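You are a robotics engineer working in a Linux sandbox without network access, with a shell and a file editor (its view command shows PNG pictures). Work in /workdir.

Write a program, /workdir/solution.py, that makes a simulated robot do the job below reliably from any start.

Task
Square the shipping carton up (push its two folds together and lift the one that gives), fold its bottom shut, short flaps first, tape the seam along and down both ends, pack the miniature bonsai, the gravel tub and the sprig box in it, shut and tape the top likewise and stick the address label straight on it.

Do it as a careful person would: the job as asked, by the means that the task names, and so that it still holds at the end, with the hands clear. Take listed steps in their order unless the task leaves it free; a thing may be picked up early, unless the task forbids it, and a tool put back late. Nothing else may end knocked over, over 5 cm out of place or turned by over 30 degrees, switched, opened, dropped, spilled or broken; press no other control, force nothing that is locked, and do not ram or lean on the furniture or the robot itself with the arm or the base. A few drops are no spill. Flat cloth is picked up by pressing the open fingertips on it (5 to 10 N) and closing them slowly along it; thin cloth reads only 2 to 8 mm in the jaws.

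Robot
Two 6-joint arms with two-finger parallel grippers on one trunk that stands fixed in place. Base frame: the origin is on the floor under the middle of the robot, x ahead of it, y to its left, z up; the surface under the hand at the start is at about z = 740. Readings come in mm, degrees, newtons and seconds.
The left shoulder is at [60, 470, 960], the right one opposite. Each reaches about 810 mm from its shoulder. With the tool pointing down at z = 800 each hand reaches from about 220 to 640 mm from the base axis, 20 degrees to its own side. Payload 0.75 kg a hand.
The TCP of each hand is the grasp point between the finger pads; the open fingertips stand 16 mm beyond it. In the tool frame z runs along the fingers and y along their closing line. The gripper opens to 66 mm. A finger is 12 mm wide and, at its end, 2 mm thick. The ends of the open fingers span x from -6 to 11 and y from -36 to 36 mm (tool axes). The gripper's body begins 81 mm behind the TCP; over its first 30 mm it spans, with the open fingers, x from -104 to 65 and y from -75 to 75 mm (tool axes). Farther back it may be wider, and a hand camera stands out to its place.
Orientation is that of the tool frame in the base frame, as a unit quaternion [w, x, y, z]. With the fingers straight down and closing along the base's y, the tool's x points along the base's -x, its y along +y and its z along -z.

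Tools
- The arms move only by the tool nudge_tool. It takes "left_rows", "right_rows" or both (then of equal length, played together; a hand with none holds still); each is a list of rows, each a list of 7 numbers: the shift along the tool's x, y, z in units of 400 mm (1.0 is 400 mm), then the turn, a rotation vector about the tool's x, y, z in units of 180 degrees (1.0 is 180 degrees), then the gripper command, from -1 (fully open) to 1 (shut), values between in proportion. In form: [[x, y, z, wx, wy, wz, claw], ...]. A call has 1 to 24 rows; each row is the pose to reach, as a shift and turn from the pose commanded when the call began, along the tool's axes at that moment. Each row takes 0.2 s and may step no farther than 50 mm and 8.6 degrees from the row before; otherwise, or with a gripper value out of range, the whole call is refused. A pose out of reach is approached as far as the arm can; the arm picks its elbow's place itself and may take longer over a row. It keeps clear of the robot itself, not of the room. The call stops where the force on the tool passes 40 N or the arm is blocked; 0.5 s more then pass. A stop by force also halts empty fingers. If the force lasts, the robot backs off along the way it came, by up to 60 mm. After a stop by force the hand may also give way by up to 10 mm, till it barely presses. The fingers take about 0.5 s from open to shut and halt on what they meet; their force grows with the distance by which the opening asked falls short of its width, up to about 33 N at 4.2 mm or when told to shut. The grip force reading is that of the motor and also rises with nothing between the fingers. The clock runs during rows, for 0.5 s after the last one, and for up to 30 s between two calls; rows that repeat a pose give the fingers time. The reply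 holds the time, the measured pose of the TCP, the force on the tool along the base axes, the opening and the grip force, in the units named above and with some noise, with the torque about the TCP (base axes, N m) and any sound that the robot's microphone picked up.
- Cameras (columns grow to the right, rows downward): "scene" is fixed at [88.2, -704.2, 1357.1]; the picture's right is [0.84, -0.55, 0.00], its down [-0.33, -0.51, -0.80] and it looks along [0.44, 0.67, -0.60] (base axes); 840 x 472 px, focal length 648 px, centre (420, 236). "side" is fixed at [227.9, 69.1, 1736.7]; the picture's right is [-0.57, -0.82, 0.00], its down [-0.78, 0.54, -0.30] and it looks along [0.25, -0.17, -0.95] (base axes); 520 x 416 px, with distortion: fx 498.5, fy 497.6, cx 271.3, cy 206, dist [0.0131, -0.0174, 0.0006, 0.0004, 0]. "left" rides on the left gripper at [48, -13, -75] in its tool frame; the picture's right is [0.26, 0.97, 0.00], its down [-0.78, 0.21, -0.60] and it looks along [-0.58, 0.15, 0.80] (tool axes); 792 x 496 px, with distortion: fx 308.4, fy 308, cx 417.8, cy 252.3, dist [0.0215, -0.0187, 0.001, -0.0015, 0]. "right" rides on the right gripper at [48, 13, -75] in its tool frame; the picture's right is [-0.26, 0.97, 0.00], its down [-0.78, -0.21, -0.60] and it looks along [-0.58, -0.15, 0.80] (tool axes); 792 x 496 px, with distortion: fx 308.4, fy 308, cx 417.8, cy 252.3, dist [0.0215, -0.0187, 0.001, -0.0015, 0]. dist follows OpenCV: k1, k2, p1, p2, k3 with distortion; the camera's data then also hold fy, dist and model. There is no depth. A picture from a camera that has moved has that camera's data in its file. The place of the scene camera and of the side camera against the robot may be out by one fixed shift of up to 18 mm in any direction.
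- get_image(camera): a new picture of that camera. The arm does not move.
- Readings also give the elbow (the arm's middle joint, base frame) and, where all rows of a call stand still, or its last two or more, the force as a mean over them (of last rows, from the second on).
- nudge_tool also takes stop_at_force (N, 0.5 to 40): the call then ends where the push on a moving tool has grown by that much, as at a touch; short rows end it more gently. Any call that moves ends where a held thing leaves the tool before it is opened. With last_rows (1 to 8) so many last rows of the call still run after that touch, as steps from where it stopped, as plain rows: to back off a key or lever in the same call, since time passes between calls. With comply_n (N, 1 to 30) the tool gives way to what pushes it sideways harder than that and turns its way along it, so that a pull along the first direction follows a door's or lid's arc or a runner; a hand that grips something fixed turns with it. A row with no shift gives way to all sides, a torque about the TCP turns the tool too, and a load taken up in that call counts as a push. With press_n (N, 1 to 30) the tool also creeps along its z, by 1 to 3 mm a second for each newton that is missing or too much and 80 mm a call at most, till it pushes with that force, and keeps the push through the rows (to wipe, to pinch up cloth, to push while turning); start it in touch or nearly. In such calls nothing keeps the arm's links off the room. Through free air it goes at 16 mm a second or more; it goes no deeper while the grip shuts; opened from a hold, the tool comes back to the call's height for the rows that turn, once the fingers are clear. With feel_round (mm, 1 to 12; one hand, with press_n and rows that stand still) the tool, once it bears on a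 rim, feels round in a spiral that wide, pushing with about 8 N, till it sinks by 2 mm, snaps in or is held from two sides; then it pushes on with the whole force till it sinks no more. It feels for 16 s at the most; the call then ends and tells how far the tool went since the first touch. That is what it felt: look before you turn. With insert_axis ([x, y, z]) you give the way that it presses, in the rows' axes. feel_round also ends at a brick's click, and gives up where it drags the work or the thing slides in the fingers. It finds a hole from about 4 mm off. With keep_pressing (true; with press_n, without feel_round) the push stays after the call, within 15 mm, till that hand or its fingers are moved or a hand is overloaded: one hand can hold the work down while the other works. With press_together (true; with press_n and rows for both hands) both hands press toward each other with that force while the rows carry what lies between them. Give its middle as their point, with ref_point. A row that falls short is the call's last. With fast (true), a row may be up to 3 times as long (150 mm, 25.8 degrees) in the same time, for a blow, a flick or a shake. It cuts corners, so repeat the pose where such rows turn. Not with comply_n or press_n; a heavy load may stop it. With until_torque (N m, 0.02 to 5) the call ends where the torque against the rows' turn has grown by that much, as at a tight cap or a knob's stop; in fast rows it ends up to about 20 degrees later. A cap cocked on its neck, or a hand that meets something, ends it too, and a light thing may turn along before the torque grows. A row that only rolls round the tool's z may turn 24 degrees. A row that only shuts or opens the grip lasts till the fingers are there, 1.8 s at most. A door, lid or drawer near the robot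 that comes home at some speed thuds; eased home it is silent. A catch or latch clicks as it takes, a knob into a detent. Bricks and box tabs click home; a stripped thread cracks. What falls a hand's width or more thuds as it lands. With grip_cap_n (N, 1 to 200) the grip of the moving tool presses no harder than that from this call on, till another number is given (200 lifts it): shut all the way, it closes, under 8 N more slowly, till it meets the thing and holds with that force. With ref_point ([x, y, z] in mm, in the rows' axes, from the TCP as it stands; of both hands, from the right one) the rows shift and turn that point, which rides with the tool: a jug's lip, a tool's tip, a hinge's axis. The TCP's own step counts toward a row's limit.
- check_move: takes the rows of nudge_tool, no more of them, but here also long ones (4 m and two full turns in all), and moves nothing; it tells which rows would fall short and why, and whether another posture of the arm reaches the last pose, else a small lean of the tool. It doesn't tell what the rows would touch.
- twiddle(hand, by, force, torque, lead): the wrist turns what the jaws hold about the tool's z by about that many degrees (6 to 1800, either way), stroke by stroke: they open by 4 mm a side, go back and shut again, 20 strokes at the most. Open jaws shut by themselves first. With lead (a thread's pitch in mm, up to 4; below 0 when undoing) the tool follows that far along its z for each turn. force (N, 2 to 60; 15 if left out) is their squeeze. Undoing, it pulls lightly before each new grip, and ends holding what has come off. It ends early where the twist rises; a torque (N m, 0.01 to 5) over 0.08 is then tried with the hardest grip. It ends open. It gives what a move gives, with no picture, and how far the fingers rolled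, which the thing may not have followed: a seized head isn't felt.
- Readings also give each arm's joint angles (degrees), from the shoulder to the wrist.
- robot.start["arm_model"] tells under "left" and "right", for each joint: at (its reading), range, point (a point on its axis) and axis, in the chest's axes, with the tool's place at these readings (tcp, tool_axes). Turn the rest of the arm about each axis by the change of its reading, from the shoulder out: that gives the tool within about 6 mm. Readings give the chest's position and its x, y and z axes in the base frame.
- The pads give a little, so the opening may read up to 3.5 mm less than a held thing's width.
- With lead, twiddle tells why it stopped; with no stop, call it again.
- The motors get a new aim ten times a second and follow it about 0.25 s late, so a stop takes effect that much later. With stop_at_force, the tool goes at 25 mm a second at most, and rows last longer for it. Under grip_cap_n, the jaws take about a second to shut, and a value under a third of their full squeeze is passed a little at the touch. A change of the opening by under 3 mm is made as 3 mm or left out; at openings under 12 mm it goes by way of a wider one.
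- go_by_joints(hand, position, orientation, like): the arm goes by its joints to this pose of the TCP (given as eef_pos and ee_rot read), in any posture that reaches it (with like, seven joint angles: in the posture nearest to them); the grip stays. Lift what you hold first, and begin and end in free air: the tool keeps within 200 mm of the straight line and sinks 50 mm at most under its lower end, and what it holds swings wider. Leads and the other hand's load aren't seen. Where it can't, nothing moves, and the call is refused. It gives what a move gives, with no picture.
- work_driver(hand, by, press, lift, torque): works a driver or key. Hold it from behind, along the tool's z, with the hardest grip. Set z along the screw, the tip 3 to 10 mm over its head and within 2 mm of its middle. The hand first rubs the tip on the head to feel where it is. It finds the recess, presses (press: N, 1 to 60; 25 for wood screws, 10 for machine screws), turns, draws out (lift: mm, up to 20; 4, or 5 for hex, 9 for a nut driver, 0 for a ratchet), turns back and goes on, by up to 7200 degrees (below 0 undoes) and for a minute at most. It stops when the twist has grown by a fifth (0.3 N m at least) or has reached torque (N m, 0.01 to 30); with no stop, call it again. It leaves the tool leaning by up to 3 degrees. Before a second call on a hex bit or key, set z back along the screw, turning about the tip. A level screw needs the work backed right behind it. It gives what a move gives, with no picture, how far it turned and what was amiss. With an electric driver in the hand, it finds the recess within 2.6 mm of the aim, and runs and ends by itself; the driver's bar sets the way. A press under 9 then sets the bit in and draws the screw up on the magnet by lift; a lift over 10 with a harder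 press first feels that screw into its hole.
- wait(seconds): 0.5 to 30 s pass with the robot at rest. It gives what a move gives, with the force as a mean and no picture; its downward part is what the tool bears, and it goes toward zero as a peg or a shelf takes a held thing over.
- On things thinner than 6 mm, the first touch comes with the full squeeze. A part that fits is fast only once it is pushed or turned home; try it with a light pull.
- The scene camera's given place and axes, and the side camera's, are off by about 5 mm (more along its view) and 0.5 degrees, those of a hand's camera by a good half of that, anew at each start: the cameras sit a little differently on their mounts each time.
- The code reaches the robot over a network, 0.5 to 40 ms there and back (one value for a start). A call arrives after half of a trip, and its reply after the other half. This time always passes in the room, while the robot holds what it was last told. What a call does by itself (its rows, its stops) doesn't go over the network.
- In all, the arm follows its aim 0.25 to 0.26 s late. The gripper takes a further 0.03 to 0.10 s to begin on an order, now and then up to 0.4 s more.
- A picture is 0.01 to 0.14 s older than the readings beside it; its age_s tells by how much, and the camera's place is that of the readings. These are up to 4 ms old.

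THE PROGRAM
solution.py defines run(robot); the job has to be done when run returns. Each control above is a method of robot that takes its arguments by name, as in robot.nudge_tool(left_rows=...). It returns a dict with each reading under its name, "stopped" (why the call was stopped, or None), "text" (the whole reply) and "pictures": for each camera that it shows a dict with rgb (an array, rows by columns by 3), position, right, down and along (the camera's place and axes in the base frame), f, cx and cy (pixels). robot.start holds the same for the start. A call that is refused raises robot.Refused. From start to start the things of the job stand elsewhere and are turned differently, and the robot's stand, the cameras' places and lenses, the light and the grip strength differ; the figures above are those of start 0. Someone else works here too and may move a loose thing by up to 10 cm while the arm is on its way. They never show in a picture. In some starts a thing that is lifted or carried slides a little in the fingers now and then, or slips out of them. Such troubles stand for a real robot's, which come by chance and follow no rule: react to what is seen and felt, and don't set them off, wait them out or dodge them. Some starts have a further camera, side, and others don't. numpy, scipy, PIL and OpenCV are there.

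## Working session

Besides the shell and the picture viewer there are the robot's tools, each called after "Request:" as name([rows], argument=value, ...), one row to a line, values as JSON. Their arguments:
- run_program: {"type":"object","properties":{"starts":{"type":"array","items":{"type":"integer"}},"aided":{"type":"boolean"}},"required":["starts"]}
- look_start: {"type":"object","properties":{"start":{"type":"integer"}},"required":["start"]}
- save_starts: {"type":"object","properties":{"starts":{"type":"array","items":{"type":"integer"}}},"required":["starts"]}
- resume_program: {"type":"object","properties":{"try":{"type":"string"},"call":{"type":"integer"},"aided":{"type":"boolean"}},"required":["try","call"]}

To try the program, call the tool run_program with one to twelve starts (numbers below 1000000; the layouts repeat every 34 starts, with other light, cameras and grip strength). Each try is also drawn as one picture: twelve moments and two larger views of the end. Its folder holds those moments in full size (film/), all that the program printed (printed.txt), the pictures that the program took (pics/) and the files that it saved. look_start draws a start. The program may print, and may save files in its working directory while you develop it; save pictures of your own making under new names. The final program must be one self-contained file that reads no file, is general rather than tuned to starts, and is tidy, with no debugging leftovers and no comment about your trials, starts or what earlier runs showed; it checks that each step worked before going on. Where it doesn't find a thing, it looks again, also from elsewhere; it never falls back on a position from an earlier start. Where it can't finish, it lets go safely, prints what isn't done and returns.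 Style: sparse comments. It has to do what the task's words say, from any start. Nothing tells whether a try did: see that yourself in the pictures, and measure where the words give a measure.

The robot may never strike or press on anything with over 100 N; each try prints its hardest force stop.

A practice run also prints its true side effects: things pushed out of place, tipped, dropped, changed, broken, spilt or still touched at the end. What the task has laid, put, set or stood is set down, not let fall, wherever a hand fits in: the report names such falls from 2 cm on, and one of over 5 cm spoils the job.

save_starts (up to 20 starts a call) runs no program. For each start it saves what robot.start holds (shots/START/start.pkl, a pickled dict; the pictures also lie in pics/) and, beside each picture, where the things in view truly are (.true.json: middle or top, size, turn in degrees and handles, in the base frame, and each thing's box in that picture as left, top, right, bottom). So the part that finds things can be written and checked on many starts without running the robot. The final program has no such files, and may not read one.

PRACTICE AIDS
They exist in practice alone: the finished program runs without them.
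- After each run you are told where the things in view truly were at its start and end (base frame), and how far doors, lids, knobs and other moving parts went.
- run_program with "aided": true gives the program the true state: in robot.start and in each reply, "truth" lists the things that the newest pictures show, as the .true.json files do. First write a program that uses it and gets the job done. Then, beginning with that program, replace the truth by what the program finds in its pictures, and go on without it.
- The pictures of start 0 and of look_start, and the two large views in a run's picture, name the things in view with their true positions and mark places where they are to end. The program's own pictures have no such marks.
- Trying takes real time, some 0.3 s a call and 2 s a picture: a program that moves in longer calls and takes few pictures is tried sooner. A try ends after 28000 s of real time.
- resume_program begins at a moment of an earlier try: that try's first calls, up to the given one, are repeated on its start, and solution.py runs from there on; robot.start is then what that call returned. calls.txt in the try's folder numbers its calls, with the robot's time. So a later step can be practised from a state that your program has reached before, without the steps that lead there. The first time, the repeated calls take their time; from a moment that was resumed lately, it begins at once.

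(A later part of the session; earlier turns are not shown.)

```bash
cd /workdir; cat src/i_tape.py
```

```text
#: Taping
ROLLER=np.array([144,-50,0.])
GUN_GRIP=np.array([-42,-17,2,46,0,0.])
GUN_BALLS=np.array([(-130,-17,0,20),(-90,-17,0,20),(41,10,0,62),(100,-20,0,35),(140,-40,0,32)],float)
GUN_FLEX=4.9
ON_TOP=Carton.TOP+12
ON_END=125.5
def tool_on_gun(grip):
    """The tool's pose in the gun's axes, from the grip's position, pitch, roll and yaw."""
    return grip[:3],rz(grip[5])@rx(grip[4])@orient(0,grip[3],180)
def gun_at(pose,grip): (p,R),(q,Q)=pose,tool_on_gun(grip); return p-R@Q.T@q,R@Q.T
def gun_pose(carton,grip,u,z,swing,v=0.):
    """The tool's pose with the roller at a point and the gun swung about the roller's axis."""
    ahead,side=carton.d*cos(swing)-UP*sin(swing),carton.d*sin(swing)+UP*cos(swing); G=np.stack([ahead,side,cross(ahead,side)],1); p,R=tool_on_gun(grip)
    return carton.at(u,v,z)+G@(p-ROLLER),G@R
def stroke_path(carton,grip): return [gun_pose(carton,grip,*key) for key in((150,92,118),(142,12,141),(103,ON_TOP,124),(-10,ON_TOP,90),(-104,ON_TOP,54),(-134,ON_TOP+5,33),(-126,10,32))]
def stroke_move(pitch): return Move('right',lambda carton,_:stroke_path(carton,np.r_[GUN_GRIP[:3],pitch,0,0]),skip=('tape gun',))
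STROKE_MOVES=[stroke_move(33),stroke_move(48)]
def gun_grasp(place,style,up=0.):
    p,R=tool_on_gun(np.array([-42,-17,2,*style,0]))
    return spot(place,29+up)+rz(place[2])@p,rz(place[2])@R
def gun_move(place):
    styles=sorted(product(range(45,86,5),(0,-6,6,-12,12,-18,18)),key=lambda style:2*abs(style[0]-51)+abs(style[1]))
    return Move('right',lambda _,style:[gun_grasp(place,style,up) for up in(80,0,150)],styles,50,GUNS,3)
def gun_style(rig,place): return gun_move(place).best(rig,rig.carton,2)[1]
def close_on_handle(rig,pose,force=200):
    rig.move('right',*above(pose,35)); rig.settle('right'); rig.move('right',*pose,step=12); rig.settle('right'); rig.grip(['right'],0,5+4*(force<30),force); DBG('opening',rig['right'].opening)
    if not 10<rig['right'].opening<30: rig.grip(['right'],50); raise Trouble('the tape gun was missed')
def hold_gun(rig,grip):
    p,R=tool_on_gun(grip); rig.gun=grip; rig['right'].hold('tape gun',np.c_[(GUN_BALLS[:,:3]-p)@R,GUN_BALLS[:,3]])
def see_grip(rig):
    """Sees how the gun sits in the fingers, which give under its weight and under a push."""
    pose=rig['right'].pose; parts=[(kind,prism-UP*29) for kind,prism in THINGS['tape gun'].parts]; view,=rig.look('right'); view.balls=view.balls[:0]
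    grip,share,_=fit([view],lambda grip:placed(parts,*gun_at(pose,grip)),rig.gun*[1,1,1,1,0,1],(3,2,2,8,.3,4),(60,40,20,10,5,4),4.)
    if share<.35: raise Trouble('the tape gun does not sit in the hand')
    hold_gun(rig,grip)
def take_gun(rig):
    place,style=close_in(rig,'right','tape gun',lambda place:gun_style(rig,place),lambda place,style:gun_move(place).path(None,style),50); DBG('gun',place,style,TRUE('tape gun'))
    close_on_handle(rig,gun_grasp(place,style)); hold_gun(rig,np.r_[GUN_GRIP[:3],style[0]-6,0,0]); del rig.things['tape gun']
    if rig.gun_home is None or 'tape gun' not in rig.astray and norm((place-rig.gun_home)[:2])>35: rig.gun_home=place
    rig.astray.add('tape gun'); rig['right'].exert(UP*3); rig.move('right',*gun_grasp(place,style,90),step=12); see_grip(rig); DBG('grip',rig.gun); rig.move('right',*gun_grasp(place,style,150),step=15)
def put_gun(rig):
    """Lays the tape gun down where it was taken from, unless it lies there."""
    right=rig['right']; place=rig.gun_home
    if 'tape gun' not in rig.astray: return
    if not right.held: take_gun(rig)
    style=gun_style(rig,place); rig.travel('right',gun_grasp(place,style,150),None,[gun_grasp(place,style)]); right.exert(UP*3); rig.move('right',*gun_grasp(place,style,30),step=15); rig.settle('right')
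    right.exert(); rig.move('right',*gun_grasp(place,style,-2),step=8); right.hold(None); rig.grip(['right'],46); note(rig,'tape gun',place); rig.move('right',*gun_grasp(place,style,80))
    if not locate(rig,rig.look('right','scene'),'tape gun',place): find(rig,'tape gun',('right',))
    off=rig.places['tape gun']-place; DBG('gun back',off,TRUE('tape gun'))
    if norm(off[:2])>28 or abs(off[2])>15: raise Trouble('the tape gun is not back in its place')
    rig.astray.remove('tape gun')
def handle_pose(name,place,x,style): return spot(place,28)+rz(place[2])@[x,17 if name=='overturned gun' else -17,0],orient(place[2],*style)
def skimming(poses): return [above(poses[0],80),*poses,above(poses[-1],80)]
def slide_move(name,place,way):
    shares=np.linspace(0,1,int(max(norm(way[:2])/15,abs(way[2])/6))+2)
    return Move('right',lambda _,style:skimming([handle_pose(name,place+way*t,-68,style) for t in shares]),list(product((90,75,105,62,118),(180,0))),50,GUNS,99)
def tow_move(name,place,way):
    """Fingertips pressed on the roll draw the gun along, or pull it over if it stands on edge."""
    start=spot(place,58)+rz(place[2])@[37,5,0]; gap=50
    if name in ON_EDGE: start=spot(place,54)+rz(place[2])@THINGS[name].parts[1][1].mean((0,1))+unit(way)*10; gap=14
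    head=bearing(start-shoulder('right')); shares=np.linspace(0,1,int(norm(way)/10)+2)
    return Move('right',lambda _,style:skimming([(*by_tip(start+way*t,orient(head,*style)),gap) for t in shares]),list(product((70,55,85,40),(0,180))),50,GUNS,99)
def press_on_roll(rig,pose):
    rig.move('right',*above(pose,12)); rig.settle('right'); rig['right'].exert(-UP*7); rig.move('right',*pose,step=5)
def roll_move(place):
    """Raises the handle's end until the gun hangs in line with the fingers, rolls it half round and lowers it."""
    def path(_,style):
        pitch,roll,way=style; p,R=handle_pose('overturned gun',place,-128,(pitch,roll))
        arc=[p+272*(level(place[2])*(1-cos(angle))+UP*sin(angle)) for angle in np.linspace(0,pitch,16)]
        return skimming([*((point,R) for point in arc),*((arc[-1]+UP*12,R@rz(way*turn)) for turn in range(0,181,12)),*((point,R@rz(180)) for point in arc[::-1])])
    return Move('right',path,list(product((62,70,55),(180,0),(1,-1))),50,GUNS,99)
def workable(rig,name,place):
    """Whether a gun lying there can be rolled over or, if it is the right way up, be taken for taping."""
    rating,style=(gun_move if name=='tape gun' else roll_move)(place).best(rig,rig.carton,2)
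    return rating>0 and(name!='tape gun' or style[0]<=55)
def righting(rig,name,place):
    """The next thing to do with a fallen gun: lay it flat, roll it over, or bring it nearer to a better place. Returns the path, the way to take hold and the goal."""
    if name=='overturned gun' and workable(rig,name,place): move=roll_move(place); return move.path(None,move.best(rig,rig.carton,2)[1]),partial(close_on_handle,force=14),place
    outline=corners(THINGS[name].parts)[::3]; x,y,head=rig.gun_home
    def room(way): return min(block_gap(thing,outline@rz((place+way)[2]).T+spot(place+way)).min() for other,thing in rig.things.items() if other not in GUNS)
    whole=[np.r_[goal[:2]-place[:2],wrap(goal[2]-place[2])] for goal in map(np.array,product((min(x,510),470),(y,-545),(head,30,-30))) if workable(rig,name,goal)]
    whole+=[way-[0,0,360*np.sign(way[2])] for way in whole]+[way*[1,1,.5] for way in whole]
    turning=[way*share for share in(1,.6,.3) for way in whole]; straight=[way*[1,1,0] for way in turning if norm(way[:2])>20]
    if name in ON_EDGE: turning,straight=[],sorted((level(place[2]+side)*80 for side in(-90,90)),key=lambda way:norm((place+way-rig.gun_home)[:2]))+straight
    for way,mover,take_hold in[*((way,slide_move,close_on_handle) for way in turning),*((way,tow_move,press_on_roll) for way in straight)]:
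        if min(room(way*t) for t in np.linspace(0,1,12))<min(5,room(0*way)-3): continue
        move=mover(name,place,way); rating,style=move.best(rig,rig.carton,2)
        if rating>-1: return move.path(None,style),take_hold,place+way
    raise Trouble('the fallen tape gun is out of reach')
def right_gun(rig):
    """Gets a gun that has fallen to where it can be taken, and the right way up."""
    for _ in range(9):
        name=known_as(rig,'tape gun')
        if name=='tape gun' and workable(rig,name,rig.places[name]): return
        place,_=close_in(rig,'right',name,lambda place:righting(rig,name,place),lambda place,planned:planned[0],50); path,take_hold,goal=righting(rig,name,place); DBG('right gun',name,place,goal)
        go(rig,'right',path,50); take_hold(rig,path[1]); del rig.things[name]; rig.places['tape gun']=goal
        rig.play({'right':path[2:-1]}); rig['right'].exert(); rig.grip(['right'],50); rig.move('right',*path[-1]); find(rig,'tape gun',('right',))
    raise Trouble('the tape gun does not lie where it can be taken')
class Stroke:
    """Leads the gun's roller through keys: u, z, the gun's swing, and the push along u and z."""
    def __init__(self,rig,key): self.rig,self.key=rig,key; self.trim=self.torque=self.seen_under=np.zeros(3); rig.heard=''
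    @property
    def rips(self): return self.rig.heard.count('rip')
    @property
    def flex(self): return spin((self.torque-self.seen_under)*GUN_FLEX)
    @property
    def roller(self):
        carton=self.rig.carton; p,R=self.rig['right'].pose; centre,axes=gun_at((p,self.flex.T@R),self.rig.gun)
        return (centre+axes@ROLLER-carton.mid)@rz(carton.head)
    def look(self):
        see_grip(self.rig); self.seen_under=self.torque; DBG(self.key,'rol',self.roller,'grip',self.rig.gun,'trim',self.trim,'rips',self.rips,'snap'*('snap' in self.rig.heard))
    def through(self,*keys,step=7.):
        rig=self.rig; carton,right=rig.carton,rig['right']; keys=np.array([self.key,*keys],float); self.key=keys[-1]; steps=np.abs(np.diff(keys,axis=0))
        rows=np.r_[0,np.cumsum(np.max([norm(steps[:,:2],axis=1)/step,steps[:,2]/4,norm(steps[:,3:],axis=1)/4.1],0)+1e-6)]; marks=np.linspace(0,rows[-1],int(rows[-1])+2)[1:]
        for u,z,swing,along,upward in zip(*(np.interp(marks,rows,column) for column in keys.T)):
            p,R=gun_pose(carton,rig.gun,u,z,swing); force=carton.d*along+UP*upward; self.torque=cross(carton.at(u,0,z)-p,force)/1000; free=[along==0,True,upward==0]
            right.exert(force+UP*3,self.torque); rig.play({'right':[(p+rz(carton.head)@(self.trim*free),self.flex@R)]})
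            self.trim=np.clip(self.trim+.4*([u,0,z]-self.roller),-8,8)*free
            if norm(right.miss)>26: raise Trouble('the tape gun is stuck')
    def land(self,way,target,outward,normal):
        """The strip must go on right behind an edge, so the roller is set down there with care. Tells whether it did."""
        before=self.rips; swing=way[-1][2]; outward,normal=np.array(outward),np.array(normal)
        for inward in(0,6):
            point=target-outward*inward; self.through(*way,(*(point+normal*9),swing,0,0)); self.look(); self.through((*(point+normal*3),swing,0,0))
            for out,push in((0,2),(0,4),(0,6),(0,8),(3,8),(6,8),(9,8)):
                self.through((*(point+outward*out),swing,*-normal*push)); self.look()
                if (self.roller[::2]-point)@normal<-13: break
                if self.rips>before: return True
        return False
def steady(rig,down,along):
    left=rig['left']; left.exert(rig.carton.d*along-UP*down); rig.play({'left':[left.aim]})
def tape_first_end(rig,stroke):
    """The roller also feels whether the carton has given way."""
    steady(rig,12,3); stroke.look(); stroke.through((ON_END,12,141,0,0),(ON_END,12,141,-8,0)); stroke.look(); stroke.through((ON_END,44,131,-8,0),step=5); stroke.look()
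    slid=ON_END-stroke.roller[0]; stroke.through((128,54,129,0,0)); steady(rig,9,0)
    if slid>7: x,y,_=rig.carton.at(3-slid,0,0); expect(rig,rig.carton.but(x=x,y=y))
    return stroke.rips>=2
def tape_seam(rig,stroke):
    """Half way along, the left hand makes room and only steadies the carton."""
    before=stroke.rips; carton,left=rig.carton,rig['left']
    if not stroke.land([(133,ON_TOP+10,124,0,0)],(99,ON_TOP),(1,0),(0,1)): return False
    stroke.through((88,ON_TOP,121,0,-8),step=4); stroke.look(); stroke.through((-10,ON_TOP,91,0,-8),step=5)
    if stroke.rips<before+5: return False
    left.exert(); rig.shift('left',UP*14,step=8); rig.move('left',*press_pose(carton,*ASIDE,15),40,20); rig.move('left',*press_pose(carton,*ASIDE,2)); rig.settle('left')
    left.exert(-UP*10); rig.move('left',*press_pose(carton,*ASIDE))
    for u,swing in((-70,67),(-91,58),(-100,55)): stroke.look(); stroke.through((u,ON_TOP,swing,0,-8),step=5)
    stroke.through((-103,ON_TOP+3,38,0,0)); return stroke.rips>=before+11
def tape_last_end(rig,stroke):
    """Tipping the gun at the bottom brings its blade to the tape."""
    before=stroke.rips; steady(rig,14 if rig.carton.closed_below else 18,-3)
    if not stroke.land([(-134,ON_TOP+5,33,0,0)],(-ON_END,44),(0,1),(-1,0)): return False
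    stroke.through((-ON_END,32,32,8,0),step=4); stroke.look(); stroke.through((-ON_END,12,32,8,0),step=5); stroke.look(); laid=stroke.rips>=before+2 and 'snap' not in rig.heard
    stroke.through((-ON_END,12,56,7,0)); stroke.look(); stroke.through((-142,20,55,0,0),step=30); return laid
def lay_tape(rig):
    """One strip: up the right end, along the seam and down the left end."""
    carton,left,right=rig.carton,rig['left'],rig['right']; stroke=Stroke(rig,(142,12,141,0,0))
    rig.travel('right',gun_pose(carton,rig.gun,150,92,118),None,stroke_path(carton,rig.gun)); right.exert(UP*3); stroke.look()
    rig.move('right',*gun_pose(carton,rig.gun,142,12,141),step=20); rig.settle('right',most=3)
    try:
        if not(tape_first_end(rig,stroke) and tape_seam(rig,stroke) and tape_last_end(rig,stroke)): raise Trouble('the tape did not take')
    finally:
        u,_,swing=stroke.key[:3]
        if right.held:
            right.exert(UP*3)
            for key in((u+8*np.sign(u),ON_TOP+50,max(swing,60)),(150,ON_TOP+110,110)): rig.play({'right':right.toward(*gun_pose(carton,rig.gun,*key))})
        rig.withdraw(left=UP*70-left.aim[1][:,2]*30); left.hold(None)
    if track(rig,('left',),('front','back')).front<80: raise Trouble('the tape does not hold the flaps')
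```

```bash
cd /workdir; cat src/g_flaps.py; sed -n 1,200p src/y_run.py
```

```text
#: Folding the flaps
BENT=31.
def ledge_pose(carton,hand,roll,angle,up=0.):
    """Level fingers on the top edge of the short flap on the hand's side."""
    R=orient(carton.head+90+90*SIDE[hand],angle/5,roll*SIDE[hand]); upward=unit(UP-R[:,2]*R[2,2])
    return by_tip(carton.flap(hand,angle,carton.FLAP)+R[:,2]*21+upward*11.2+UP*up,R)
def poke_pose(carton,hand,roll,angle,off=5.):
    """Shut fingertips on the face of the short flap on the hand's side."""
    out=carton.wall(hand)[1]; lean=np.interp(angle,[15,100,135,165],[36,26,15,5]); R=frame(-UP*cos(lean)-out*sin(lean),out)@rz(roll*SIDE[hand]-90)
    return by_tip(carton.flap(hand,angle,np.interp(angle,[50,100,150],[60,45,40]),off,-30*(hand=='right')),R)
def crease_pose(carton,name,roll,angle,back=0.):
    """The left hand pinching the end of a long flap."""
    upward=UP*cos(angle)-carton.wall(name)[1]*sin(angle); R=frame(carton.d*cos(15)-upward*sin(15),cross(upward,carton.d))@rz(roll)
    return carton.flap(name,angle,57,0,-84)-R[:,2]*back,R
def ledge_move(hand): return Move(hand,lambda carton,roll:[ledge_pose(carton,hand,roll,*at) for at in((0,40),(0,0),(60,0))],(90,-90))
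def poke_move(hand):
    def path(carton,roll):
        first=max(15,getattr(carton,hand)-11)
        return [above(poke_pose(carton,hand,roll,first,20),45),*(poke_pose(carton,hand,roll,a) for a in np.linspace(first,150,3))]
    return Move(hand,path,(-60,-90,-120,120,90,60))
def crease_move(name,goal=None):
    def path(carton,roll):
        first=getattr(carton,name); last=carton.toward(goal or carton,1)
        return [crease_pose(carton,name,roll,first,65),*(crease_pose(carton.toward(last,t),name,roll,first) for t in(0,.33,.66)),*(crease_pose(last,name,roll,*at) for at in((first,0),(35,0),(70,0),(40,65)))]
    return Move('left',path,(0,180),40)
def carry_move(start): return Move('left',lambda carton,roll:crease_move('front',carton).path(start,roll),(0,180),40)
FLAP_MOVES=[*map(ledge_move,HANDS),*map(poke_move,HANDS),crease_move('back'),crease_move('front')]
def pinch(rig,hands):
    rig.grip(hands,0); DBG('pinch',[rig[hand].opening for hand in hands])
    for hand in hands: rig[hand].held='carton'
    if min(rig[hand].opening for hand in hands)<1: raise Trouble('a flap was missed')
def start_short_flaps(rig):
    """Presses the upright short flaps down by their top edges, which does not skew the carton."""
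    for _ in range(3):
        hands=[hand for hand in HANDS if getattr(rig.carton,hand)<17]
        if not hands: return
        carton,*rolls=approach(rig,*map(ledge_move,HANDS))
        def at(angle,up): return {hand:ledge_pose(carton,hand,roll,angle,up) for hand,roll in zip(HANDS,rolls)}
        rig.move_both(at(0,6)); rig.settle(*HANDS)
        for angle in(0,8,16,26,40,60): rig.move_both(at(angle,-5 if angle else -2),4)
        DBG_LOOK('edge'); rig.play({hand:[at(*step)[hand] for step in((50,4),(40,4),(30,4),(20,4),(10,40))] for hand in HANDS})
        expect(rig,carton.but(left=26,right=26)); track(rig,loose=HANDS)
    raise Trouble('the short flaps did not bend')
def fold_short_flaps(rig):
    """Overbends the short flaps. The right hand then keeps its flap down, as the contents do not let that one go far."""
    start_short_flaps(rig); hands=HANDS; most={'left':150,'right':110 if rig.carton.closed_below else 150}
    for attempt in range(3):
        carton,*rolls=approach(rig,*map(poke_move,hands)); rolls=dict(zip(hands,rolls)); first={hand:max(15,getattr(carton,hand)-11) for hand in hands}
        def arc(hand,start,end): return [poke_pose(carton,hand,rolls[hand],a) for a in np.linspace(start,end,8)]
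        rig.move_both({hand:poke_pose(carton,hand,rolls[hand],first[hand],20) for hand in hands}); rig.settle(*hands)
        for start,end in((15,60),(60,100),(100,150)):
            for hand in hands: rig[hand].exert(carton.wall(hand)[1]*2*(end>100)-UP*2*(end>60))
            rig.play({hand:arc(hand,*np.clip([start,end],first[hand],most[hand])) for hand in hands})
        DBG_LOOK('over'); rig.wait(15+7*attempt); rig['left'].exert(); rig['right'].exert(-UP*2); rig['right'].held='carton'
        rig.play({hand:arc(hand,most[hand]-5,70 if hand=='left' else 94) for hand in hands}); rig.withdraw(left=UP*110-carton.d*20)
        expect(rig,carton.but(left=86,right=94)); hands=('left',)
        if track(rig,hands,hands).left>72: return
    if rig.carton.left<55: raise Trouble('the left short flap does not stay down')
def pinch_flap(rig,name,goal=None):
    """Pinches the end of a long flap and, given a goal, carries the carton there. Returns the hand's roll."""
    goal=goal and goal.but(shear=rig.carton.shear); carton,roll=approach(rig,crease_move(name,goal)); angle=getattr(carton,name)
    rig.move('left',*crease_pose(carton,name,roll,angle,50)); rig.settle('left'); rig.move('left',*crease_pose(carton,name,roll,angle),step=15); rig.settle('left'); pinch(rig,['left'])
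    if goal: slide(rig,goal,lambda state:{'left':crease_pose(state,name,roll,angle)},18); rig.settle('left')
    return roll
def free_flap(rig,name,roll,angle):
    rig.grip(['left'],24); rig['left'].hold(None); rig.move('left',*crease_pose(rig.carton,name,roll,angle,65),step=15)
    expect(rig,rig.carton.but(**{name:angle})); return getattr(track(rig,('left',),(name,)),name)
def within_reach(rig,moves,place):
    """Brings the carton to its place if it has come to stand where the moves cannot be made."""
    if can_make(rig,moves): return
    goal=place(rig)
    if apart(goal,rig.carton)<5: return
    if rig.carton.front>70: return carry_caged(rig,goal)
    name=max(('front','back'),key=lambda name:crease_move(name,goal).best(rig,rig.carton)[0])
    free_flap(rig,name,pinch_flap(rig,name,goal),getattr(rig.carton,name))
def crease(rig,name,goal=None):
    """Bends a long flap inward until it stays half shut; first it may carry the carton by that flap."""
    for attempt in range(3):
        roll=pinch_flap(rig,name,None if attempt else goal); carton,left=rig.carton,rig['left']; angles=np.linspace(getattr(carton,name),70+4*attempt,4)
        def arc(start,end): return {'left':[crease_pose(carton,name,roll,a) for a in np.linspace(start,end,7)[1:]]}
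        for start,end in zip(angles,angles[1:]): left.exert(-UP*8,cross(carton.wall(name)[1],UP)*(.6-.46*sin(end))); rig.play(arc(start,end))
        DBG_LOOK('creased'); rig.wait(15); left.exert(); rig.play(arc(end,40))
        if free_flap(rig,name,roll,40)>BENT: return
    raise Trouble(f'the {name} flap does not stay bent')
def hold_pose(carton,height):
    """The left hand's fingers lying along the seam, their undersides on the edges of the long flaps."""
    R=orient(carton.head,15)
    return carton.at(-100,0,55.7+height)+R[:,2]*48-R[:,0]*25,R
def press_pose(carton,u,v,turn,down,up=0.):
    R=orient(carton.head+turn,down)
    return by_tip(carton.at(u,v,carton.TOP+1+up)-R[:,0]*6,R)
ASIDE=(-78,58,-56,48)
HOLD_MOVE=Move('left',lambda carton,_:[*(hold_pose(carton,height) for height in(100,50,0)),press_pose(carton,-55,0,0,45),press_pose(carton,*ASIDE)],gap=66)
def hold_shut(rig):
    """Gathers both long flaps under the left hand's fingers and keeps them down."""
    carton,_=approach(rig,HOLD_MOVE); left=rig['left']; force=0.
    rig.move('left',*hold_pose(carton,75)); rig.settle('left'); rig.move('left',*hold_pose(carton,53),step=8); left.held='carton'
    for _ in range(18):
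        p,R=left.pose; height=(p-R[:,2]*48+R[:,0]*25-carton.mid)[2]-55.7; force=np.clip(force+left.miss[2]/left.give(UP),0,22); DBG('hold',height,force,MISS('left'))
        if height<5 or height<11 and force>9: break
        left.exert(-UP*force); gap=max(20,2*(69-np.sqrt(carton.FLAP**2-min(height,70)**2)))
        if gap<left.gap-3: rig.play({'left':[(*left.aim,width) for width in(*np.arange(left.gap,gap,-10)[1:],gap,gap)]})
        if height<43 and left.gap: rig.grip(['left'],0,2)
        rig.play({'left':[hold_pose(carton,height-t*(7 if left.gap else 12)) for t in(.5,1)]})
    else: raise Trouble('the long flaps did not go down')
    left.exert(-UP*np.clip(force,6,10))
    for down,gap in((19,24),(45,30)): rig.move('left',*press_pose(carton,-55,0,0,down),gap)
    expect(rig,carton.but(left=90,right=90,front=90,back=90)); track(rig,('right',))

#: The job
def taping_place(rig):
    carrying=[cage_move(hand,start=rig.carton) for hand in HANDS] if rig.carton.front>70 else[carry_move(rig.carton)]
    later=LABEL_MOVES if rig.carton.closed_below else[cage_move(hand,goal=UPRIGHT) for hand in HANDS]
    return station(rig,[*carrying,HOLD_MOVE,*STROKE_MOVES,*later],rig.carton.but(x=380,y=-175,head=-50,shear=90),range(345,466,15),range(-210,-104,15),range(-65,-34,5))
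def fold_flaps(rig):
    """Folds the short flaps in, then the long ones, and brings the carton to where it is taped."""
    if rig.carton.back<BENT:
        if not rig.carton.closed_below and abs(rig.carton.shear-90)>8: square(rig)
        within_reach(rig,FLAP_MOVES,packing_place if rig.carton.closed_below else shear_bench); fold_short_flaps(rig); crease(rig,'back')
        rig['right'].hold(None); rig.withdraw(right=UP*60+rig.carton.d*25); rest(rig,'right'); expect(rig,rig.carton.but(right=85)); track(rig)
    if rig.carton.front<BENT: crease(rig,'front',taping_place(rig))
def tape(rig):
    fold_flaps(rig); within_reach(rig,(HOLD_MOVE,*STROKE_MOVES),taping_place); hold_shut(rig)
    if not can_make(rig,STROKE_MOVES,least=-7): raise Trouble('the carton has slid out of reach')
    take_gun(rig); lay_tape(rig)
def finish(rig):
    for hand in HANDS: rest(rig,hand)
def let_go(rig):
    """Frees the hands from the carton, draws them clear and puts back what they hold."""
    top=max(origin[2]+(centres+halves)[:,2].max() for name,(origin,_,centres,halves) in rig.things.items() if name!='leaflet')
    for hand,arm in rig.arms.items():
        arm.exert(); arm.goal=None
        if arm.held=='carton': arm.hold(None)
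    for hand in HANDS:
        with suppress(Trouble): rig[hand].held or rig.grip([hand],max(rig[hand].gap,46))
    for shift in(lambda arm:UP*12-arm.pose[1][:,2]*45*(not arm.held),lambda arm:UP*np.clip(top+70-arm.pose[0][2],0,250)):
        for hand,arm in rig.arms.items():
            with suppress(Trouble): rig.withdraw(**{hand:shift(arm)})
    for hand,arm in rig.arms.items():
        with suppress(Trouble):
            if KIND.get(arm.held) in ITEMS: put_back(rig,hand)
            if arm.held=='tape gun': put_gun(rig)
            rest(rig,hand)
def recover(rig):
    """After a failed step: clears the hands, then looks at the carton and for whatever has slipped out."""
    let_go(rig)
    if any(KIND.get(arm.held) in ITEMS for arm in rig.arms.values()): raise Trouble('an item could not be put back')
    if rig.carton is None: return
    review(rig)
    rig.things={name:thing for name,thing in rig.things.items() if KIND.get(name) not in rig.astray}
    for name in FIRST_SEEN:
        if known_as(rig,name) or name in rig.packed or name in(KIND.get(arm.held) for arm in rig.arms.values()): continue
        if name in ITEMS and rig.carton.closed_below and is_packed(rig,name): rig.packed.append(name)
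        else: find(rig,name)
    if 'tape gun' in rig.astray and not rig['right'].held: right_gun(rig); rest(rig,'right')
    for name in set(items_out(rig))&set(ROLLED): stand_item(rig,name)
STEPS=(('find the things',survey),('make room for the carton',make_room),('open the carton',open_tube),('stand it up',stand_up),('square it',square),
 ('fold the bottom flaps',fold_flaps),('tape the bottom',tape),('put the tape gun back',put_gun),('turn the carton over',turn_over),('spread the top flaps',splay),
 *((f'pack the {item}',partial(pack,item=item)) for item in ITEMS),('fold the top flaps',fold_flaps),('tape the top',tape),('put the tape gun back again',put_gun),('stick the label on',stick_label),('move the hands clear',finish))
ATTEMPTS=6
def run(robot):
    rig=Rig(robot)
    for number,(name,step) in enumerate(STEPS):
        if DBG_SKIP(rig,number): continue
        for arm in rig.arms.values(): arm.margin=0.
        for attempt in range(ATTEMPTS):
            try:
                if attempt: recover(rig)
                step(rig); break
            except Exception as trouble: print(f'Trouble in the step "{name}": {trouble}'); DBG_TRACE()
        else:
            with suppress(Exception): let_go(rig)
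            print('Not done:',', '.join(name for name,_ in STEPS[number:-1])); return
    print('The carton is packed, taped and labelled.')
    for item in rig.astray&set(ITEMS): print(f'Not done: the {item} was not set down; it slipped into the carton and lies as it fell.')
```

```bash
cd /workdir; sed -n 73,113p runs/144_start303/out.txt | cut -c1-250; echo; sed -n 82,119p runs/144_start337/out.txt | cut -c1-200; echo; sed -n 97,115p runs/144_start371/out.txt | cut -c1-200
```

```text
317 station <435,-165,-50.0 s90.0 87,85,0,40> 1.1 -1.5,2,10,10,4.6,10
321 track 3 <423,17,-83.1 s88.2 87,85,0,40> 94 0.8 |T 427,18.5 y-83 t90 kb40 lb86 lt-1 lw88 rb88
324 pinch 2.5
324 slide <423,17,-83.1 s88.2 87,85,0,40> <435,-165,-50.0 s87.5 87,85,0,40> 0 -2.7,-17,-34,-50,-67
332 creased l:-1.8,-0.4,-2.4 r:-1.8,-0.2,-2.3 |T 436,-162 y-50 t90 kb40 fb71 lb89 lt-1 lw88 rb88
339 track 3 <436,-162,-50.0 s88.9 87,85,41,40> 89 0.4 |T 441,-160 y-50 t90 kb40 kt1 fb40 lb88 lt-1 lw88 rb88
== 6 tape the bottom #339 rss 330 cpu 40
350 track 3 <436,-162,-49.8 s88.6 87,85,41,40> 84 0.6 |T 441,-160 y-50 t90 kb40 kt1 fb40 lb88 lt-1 lw88 rb88
356 hold 58 1.1 l:-0.1,-0.3,5.4
358 hold 56 2.3 l:0,-0.1,5.3
360 hold 54 3.4 l:-0.1,0.1,5.6
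362 hold 51 4.4 l:-0.3,0.2,4.6
364 hold 47 5.1 l:-1.1,0.1,3.5
366 hold 41 5.4 l:-1.3,-0.4,1.1
368 hold 29 5.2 l:-0.6,0.5,-0.8
369 hold 15.8 4.9 l:-3,-0.8,-1.5
370 hold 4.8 5.1 l:-2.9,-1,0.8
375 track 3 <444,-157,-47.5 s85.2 90,90,90,90> 69 1 |T 452,-152 y-50 t90 kb81 kt8 fb90 ft-1 lb90 lt-1 lw88 rb90
Trouble in the step "tape the bottom": the carton has slid out of reach
tape:1533
396 review <449,-152,-52.6 s88.5 90,90,51,48> 89 |T 454,-150 y-53 t90 kb48 fb51 lb88 lw89 rb88
396 station <435,-165,-50.0 s90.0 90,90,51,48> 1.1 -1.5,2,10,10,4.6,10
405 track 3 <450,-150,-52.6 s89.0 90,90,51,48> 90 0.5 |T 454,-150 y-53 t90 kb48 kt2 fb51 lb88 lt-1 lw89 rb88
414 pinch 2.5
414 slide <450,-150,-52.6 s89.0 90,90,51,48> <435,-165,-50.0 s88.5 90,90,51,48> 0 3.1,-7.6,-23,-39,-56
422 track 3 <435,-164,-49.4 s89.0 90,90,51,48> 91 0.5 |T 438,-163 y-49 t90 kb48 fb51 lb88 lt-1 lw89 rb88
434 track 3 <432,-164,-49.1 s89.8 90,90,51,48> 89 0.8 |T 438,-163 y-49 t90 kb48 fb51 lb88 lt-1 lw89 rb88
437 hold 53 0 l:-0.6,-0.4,0.1
439 hold 49 0.7 l:0.6,-0.5,3.2
441 hold 46 1.6 l:0.5,0.2,4.3
442 hold 42 2.2 l:-1.7,-0.8,2.9
444 hold 29 2.1 l:0.4,0.5,-0.4
445 hold 19.5 2.7 l:0.3,0.2,2.8
446 hold 8.7 3 l:-1.5,-1,1.5
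447 hold 2.7 4.5 l:-1.2,-1.1,6.8
452 track 3 <435,-162,-46.7 s87.7 90,90,90,90> 85 1.2 |T 440,-160 y-47 t90 kb90 kt4 fb90 lb90 lt-1 lw88
454 track 4 <435,-163,-47.3 s87.6 90,90,90,90> 85 0.6 |T 440,-160 y-47 t90 kb90 kt4 fb90 lb90 lt-1 lw88 rb90
Trouble in the step "tape the bottom": the carton has slid out of reach
tape:1533
Not done: tape the bottom, put the tape gun back, turn the carton over, spread the top flaps, pack the sprig box, pack the gravel tub, pack the bonsai, fold the top flaps, tape the top, put the tape gun back again, stick the label on
end 462 617.6

351 station <435,-165,-50.0 s90.0 86,85,41,40> 1.7 -1.5,2,10,10,4.6,10
355 track 3 <435,-162,-48.7 s89.5 86,85,41,40> 89 0.4 |T 438,-160 y-48 t90 kb39 kt1 fb40 lb87 lt-1 lw89 rb87
363 pinch 2.3
363 slide <435,-162,-48.7 s89.5 86,85,41,40> <435,-165,-50.0 s89.7 86,85,41,40> 0 0.6,-15.5,-32,-48,-65
370 track 3 <434,-166,-50.4 s89.8 86,85,41,40> 89 0.4 |T 436,-164 y-50 t90 kb39 fb41 lb87 lt-1 lw89 rb87
381 track 3 <434,-166,-50.1 s89.1 86,85,41,40> 88 0.6 |T 436,-164 y-50 t90 kb39 fb41 lb87 lt-1 lw89 rb87
386 hold 57 1 l:-1.4,1.7,4.7
388 hold 56 2.4 l:-1,1.2,6.7
389 hold 52 3.2 l:-0.3,2.5,3.8
391 hold 46 3.4 l:1.3,3,0.8
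393 hold 41 3.8 l:1.5,3.1,2.2
395 hold 35 5.2 l:0,1.8,6.9
396 hold 22 4.9 l:-0.8,2.3,-1.4
397 hold 11.5 5.4 l:-0.6,2,2
398 hold 2.3 6 l:0.3,1.9,3
403 track 3 <418,-174,-58.7 s88.1 90,90,90,90> 79 0.9 |T 414,-172 y-59 t89 kb90 fb80 ft3 lb90 lt1 lw88 rb90
Trouble in the step "tape the bottom": the carton has slid out of reach
tape:1533
424 review <415,-178,-57.1 s87.2 90,90,48,50> 91 |T 419,-176 y-57 t90 kb51 fb48 ft1 lb89 lw88 rb89
424 station <435,-165,-50.0 s90.0 90,90,48,50> 1.7 -1.5,2,10,10,4.6,10
433 track 3 <417,-178,-57.2 s87.7 90,90,48,50> 93 0.6 |T 419,-176 y-57 t90 kb51 fb48 ft1 lb89 lt1 lw88 rb89
436 pinch 2.3
436 slide <417,-178,-57.2 s87.7 90,90,48,50> <435,-165,-50.0 s87.2 90,90,48,50> 0 -8,-19.7,-36,-53,-69
445 track 3 <435,-164,-49.9 s88.3 90,90,48,50> 89 0.5 |T 436,-162 y-50 t90 kb51 fb48 lb89 lt1 lw87 rb89
457 track 3 <433,-163,-49.4 s89.3 90,90,48,50> 87 1.1 |T 436,-162 y-50 t90 kb51 fb48 lb89 lt1 lw87 rb89
461 hold 53 0 l:-1.5,0.5,-0.2
463 hold 50 1.1 l:-0.1,-0.1,5
465 hold 47 2.1 l:1.1,0.6,4.8
466 hold 42 2.5 l:2.1,1.3,2.1
468 hold 30 2.6 l:1.4,0.9,0.5
469 hold 18 2.7 l:1.8,1.6,0.6
470 hold 6.8 3 l:2,1.4,1
471 hold 2.2 4.7 l:2.5,0.4,8.6
476 track 3 <435,-162,-50.0 s87.4 90,90,90,90> 73 1.5 |T 440,-160 y-52 t90 kb90 kt2 fb90 ft1 lb90 lt1 lw87
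478 track 4 <437,-162,-51.7 s87.5 90,90,90,90> 75 0.6 |T 440,-160 y-52 t90 kb90 kt2 fb90 ft1 lb90 lt1 lw87 rb90
482 gun 584,-518,4.4 50,6 |T 588,-515,769 y4 t0
491 opening 22
493 grip -43,-17.4,1.4,44,0.1,-0.4

412 station <435,-165,-50.0 s90.0 87,85,41,39> 1.1 -1.5,2,10,10,4.6,10
416 track 3 <432,-160,-49.0 s89.8 87,85,41,39> 87 0.4 |T 436,-160 y-49 t90 kb39 kt1 fb40 lb88 lw88 rb88
424 pinch 2.4
424 slide <432,-160,-49.0 s89.8 87,85,41,39> <435,-165,-50.0 s89.7 87,85,41,39> 0 -2.6,-17.5,-34,-51,-67
434 track 3 <437,-163,-49.2 s90.0 87,85,41,39> 89 0.4 |T 440,-163 y-49 t90 kb39 fb41 lb88 lw89 rb87
445 track 3 <437,-164,-49.0 s88.5 87,85,41,39> 89 0.6 |T 440,-163 y-49 t90 kb39 fb41 lb88 lw89 rb87
451 hold 56 0.7 l:-0.2,-0.6,3.4
453 hold 52 1.5 l:0.8,-1.1,3.8
455 hold 51 2.7 l:0.5,-1,5.8
457 hold 49 3.9 l:0.4,-0.8,5.7
459 hold 42 3.9 l:-1.7,-0.6,0.1
461 hold 30 4.1 l:-1.3,-0.2,1
462 hold 15.7 3.6 l:1.1,2,-2.4
463 hold 3.9 3.7 l:1.2,1,0.2
468 track 3 <430,-168,-49.9 s87.6 90,90,90,90> 91 0.8 |T 431,-168 y-50 t90 kb90 fb89 ft3 lb90 lw87 rb90
472 gun 584,-516,3.8 50,6 |T 588,-515,769 y4 t0
481 opening 22
483 grip -43,-17.3,0.9,46,0.1,-0.6
487 142,12,141,0,0 rol 155,-3.7,85 grip -42,-17.1,1.8,46,0.1,-0.5 trim 0,0,0 rips 0 
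```

```bash
cd /workdir; cat src/e_plan.py; cat dev/dry3.py | head -60
```

```text
#: Choosing where and how to work
ENOUGH=10.
class Move:
    """A hand's part in a step: its path for a state of the carton, the styles to choose from, its finger gap, the things it may touch and how many of its first poses must stay off the carton."""
    def __init__(self,hand,path,styles=((),),gap=0,skip=(),outside=0): self.hand,self.path,self.styles,self.gap,self.skip,self.outside=hand,path,styles,gap,skip,outside
    def rate(self,rig,carton,style):
        path=self.path(carton,style); balls=hand_balls(self.hand,self.gap); room=rig.rate(self.hand,path,self.gap,('carton','table',*self.skip))
        if room<-20 or not self.outside: return room
        return min(room,(block_gap(carton.block(),np.array([p+balls[:,:3]@R.T for p,R,*_ in path[:self.outside]]))-balls[:,3]).min())
    def best(self,rig,carton,enough=ENOUGH):
        """The rating of the first style whose path is comfortable, or else of the best one, and that style."""
        best=(-np.inf,None)
        for style in self.styles:
            best=max(best,(min(self.rate(rig,carton,style),enough),style),key=lambda option:option[0])
            if best[0]>=enough: break
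        return best
def can_make(rig,moves,carton=None,least=-3): return all(move.best(rig,carton or rig.carton)[0]>least for move in moves)
def room_for(rig,carton):
    points=np.vstack([carton.marks()[0][1]@rz(carton.head).T+spot((carton.x,carton.y)),corners(carton.parts())])
    return min(block_gap(thing,points).min()-10 for name,thing in rig.things.items() if name!='carton')
def footing(rig,carton):
    """Room between the carton and other things, or between its base and the table's edge."""
    if carton.lying: base,overhang=corners(carton.parts()),85
    else: base,overhang=np.array([middle+along*length*t for middle,_,along,length,_ in map(carton.wall,FLAPS) for t in(-.14,.14)]),12*carton.closed_below
    return min(room_for(rig,carton),(base[:,0]-np.polyval(rig.edge,base[:,1])).min()+overhang)
class Sweep:
    """The room that the carton itself needs while it changes its shape."""
    def __init__(self,*changes): self.changes=changes
    def best(self,rig,carton): return min(room_for(rig,carton.but(**change)) for change in self.changes),None
def station(rig,moves,like,xs,ys,heads,attainable=lambda carton:True):
    """The place for the carton, near the given one, from which the hands make their moves most comfortably."""
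    def cost(carton): return np.hypot(carton.x-like.x,carton.y-like.y)/40+abs(carton.head-like.head)/8+5*(carton is not like)
    best=(-75,None); moves=list(moves)
    for carton in sorted([like,*(like.but(x=x,y=y,head=head) for x,y,head in product(xs,ys,heads))],key=cost):
        if ENOUGH-cost(carton)<=best[0]: break
        score=min(ENOUGH,footing(rig,carton))-cost(carton)
        for k,move in enumerate(moves):
            if score<=best[0]: break
            rating=move.best(rig,carton)[0]; score=min(score,min(rating,3*rating)-cost(carton))
            if score<=best[0]: moves.insert(0,moves.pop(k))
        if score>best[0] and (carton is like or attainable(carton)): best=(score,carton)
    if best[1] is None: raise Trouble('there is no room for the carton')
    DBG('station',best[1],footing(rig,best[1]),[move.best(rig,best[1])[0] for move in moves])
    return best[1]
def apart(a,b): return np.hypot(a.x-b.x,a.y-b.y)+3*abs(a.head-b.head)
def slide(rig,goal,poses,step):
    """Slides the held carton to a goal, on a way bowed toward the robot if something stands close. poses gives the hands' poses for a state of the carton."""
    def way(bow,n):
        states={t:rig.carton.toward(goal,t) for t in np.linspace(0,1,n)[1:]}
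        return [state.but(x=state.x-bow*sin(180*t)) for t,state in states.items()]
    def paths(states): return {hand:[poses(state)[hand] for state in states] for hand in poses(goal)}
    def rating(bow):
        states=way(bow,9)[:-1]
        return min(20,*(footing(rig,state) for state in states),*(20+3*min(rig.rate(hand,path),0) for hand,path in paths(states).items()))-bow/10
    bow=max(range(0,61,15),key=rating); DBG('slide',rig.carton,goal,bow,[rating(b) for b in range(0,61,15)])
    states=way(bow,int((apart(rig.carton,goal)+bow)/step)+2); rig.play(paths(states)); expect(rig,states[-1])
def go(rig,hand,path,gap,first=True):
    """Travels to the start of a path. The first hand to do so sends the other away if that is in the way."""
    Q=postures(hand,path)[1]; other=rig[OTHER[hand]]
    if first and Q is not None and not other.held:
        centres,radii=arm_balls(hand,Q[0],gap,rig[hand].load)
        if (other.distance(centres)-radii).min()<30: rest(rig,other.hand)
    rig.travel(hand,path[0],gap,path[1:])
def approach(rig,*moves):
    """Brings the hands to the start of their moves and looks again. Returns the carton and each move's style."""
    for attempt in range(5):
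        before=rig.carton; styles=[move.best(rig,before)[1] for move in moves]
        for move,style in zip(moves,styles): go(rig,move.hand,move.path(before,style),move.gap,move is moves[0])
        rig.settle(*(move.hand for move in moves),tolerance=2.5,tries=1)
        try: track(rig,(),place=3,shear=2)
        except Trouble:
            if attempt<2: track(rig); continue
        if apart(before,rig.carton)<30: return rig.carton,*styles
    raise Trouble('the carton does not stay in one place')
def close_in(rig,hand,name,plan,path_of,gap):
    """Brings a hand before a thing and looks again until it is seen to stay there. Returns its place and what plan made of it."""
    confirmed=False
    for _ in range(5):
        place=rig.places[name]; planned=plan(place); go(rig,hand,path_of(place,planned),gap); rig.settle(hand,tolerance=2,tries=1)
        seen=locate(rig,rig.look(hand,'scene'),name,place)
        if norm(rig.places[name]-place)<15 and(seen or confirmed): return rig.places[name],planned
        confirmed=not seen and norm(find(rig,name,(hand,))-place)<8
    raise Trouble(f'the {name} does not stay in one place')
def above(pose,height): return pose[0]+UP*height,*pose[1:]
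# Monte Carlo dry run from real surveys: python3 dev/dry3.py seed_from seed_to laststep [-v]
import sys
A=[a for a in sys.argv[1:] if a[0]!='-']; V='-v' in sys.argv; M='-m' in sys.argv; sys.argv=['x']+['-v']*V
exec(open('/workdir/dev/dry2.py').read())
class Un(pickle.Unpickler):
    def persistent_load(s,n): return globals().get(n)
if not os.path.exists('tmp/surveys.pkl'):
    S={}
    for d in sorted(glob.glob('runs/09[3-9]*')+glob.glob('runs/1*')):
        try: r=vars(Un(io.BytesIO(pickle.load(open(d+'/state.pkl','rb'))[1][1])).load())
        except Exception: continue
        S[int(d.split('start')[1])%34]=(r['places'],vars(r['carton']),r['edge'],r['ground'])
    pickle.dump(S,open('tmp/surveys.pkl','wb')); print(sorted(S))
S=pickle.load(open('tmp/surveys.pkl','rb')); ALL=STEPS
def locate(rig,views,name,near=None): note(rig,name,near); return True
def survey(rig):
    places,c,rig.edge,rig.ground=S[START]; rng=np.random.default_rng(SEED)
    for hand in HANDS: rest(rig,hand) if rig.things.update(x=block(UP,0,((0,0,0),(1,1,1)))) is None else 0
    del rig.things['x']
    for n,p in places.items(): note(rig,n,p)
    expect(rig,Carton(0,0,0).but(**c))
    if SEED>=34 and not M: bump(rig,ITEMS[rng.integers(3)],rng)
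    DBG(rig.places,rig.carton)
def bump(rig,n,rng):
        for _ in range(50):
            p=rig.places[n]+np.r_[level(rng.uniform(0,360))[:2]*rng.uniform(50,100),rng.uniform(-20,20)]; l,w,_=THINGS[n].bounds[0][1]
            pts=patch(-l,l,-w,w,5,12)@rz(p[2]).T+spot(p)
            if min(block_gap(t,pts).min() for k,t in rig.things.items() if k!=n)>10 and p[0]>rig.edge[1]+35 and p[1]<rig.ground[:,1].max()+10: note(rig,n,p); DBG('bumped',n,p); break
skip=DBG_SKIP
def DBG_SKIP(rig,n):
    skip(rig,n)
    if M and n==10+SEED//34%3: bump(rig,ITEMS[n-10],np.random.default_rng(SEED))
STEPS=((ALL[0][0],survey),)+ALL[1:int(A[2])+1]
for SEED in range(int(A[0]),int(A[1])):
    START=SEED%34
    if START not in S: continue
    m=Mock(shot(START)); t=time.time(); f=io.StringIO()
    try:
        with contextlib.redirect_stdout(sys.stdout if V else f): run(m)
        print(SEED,'ok',m.n,'cpu %.0f'%(time.time()-t),flush=True)
    except SystemExit: print(SEED,'FAIL',f.getvalue().strip()[-300:],'cpu %.0f'%(time.time()-t),flush=True)
```

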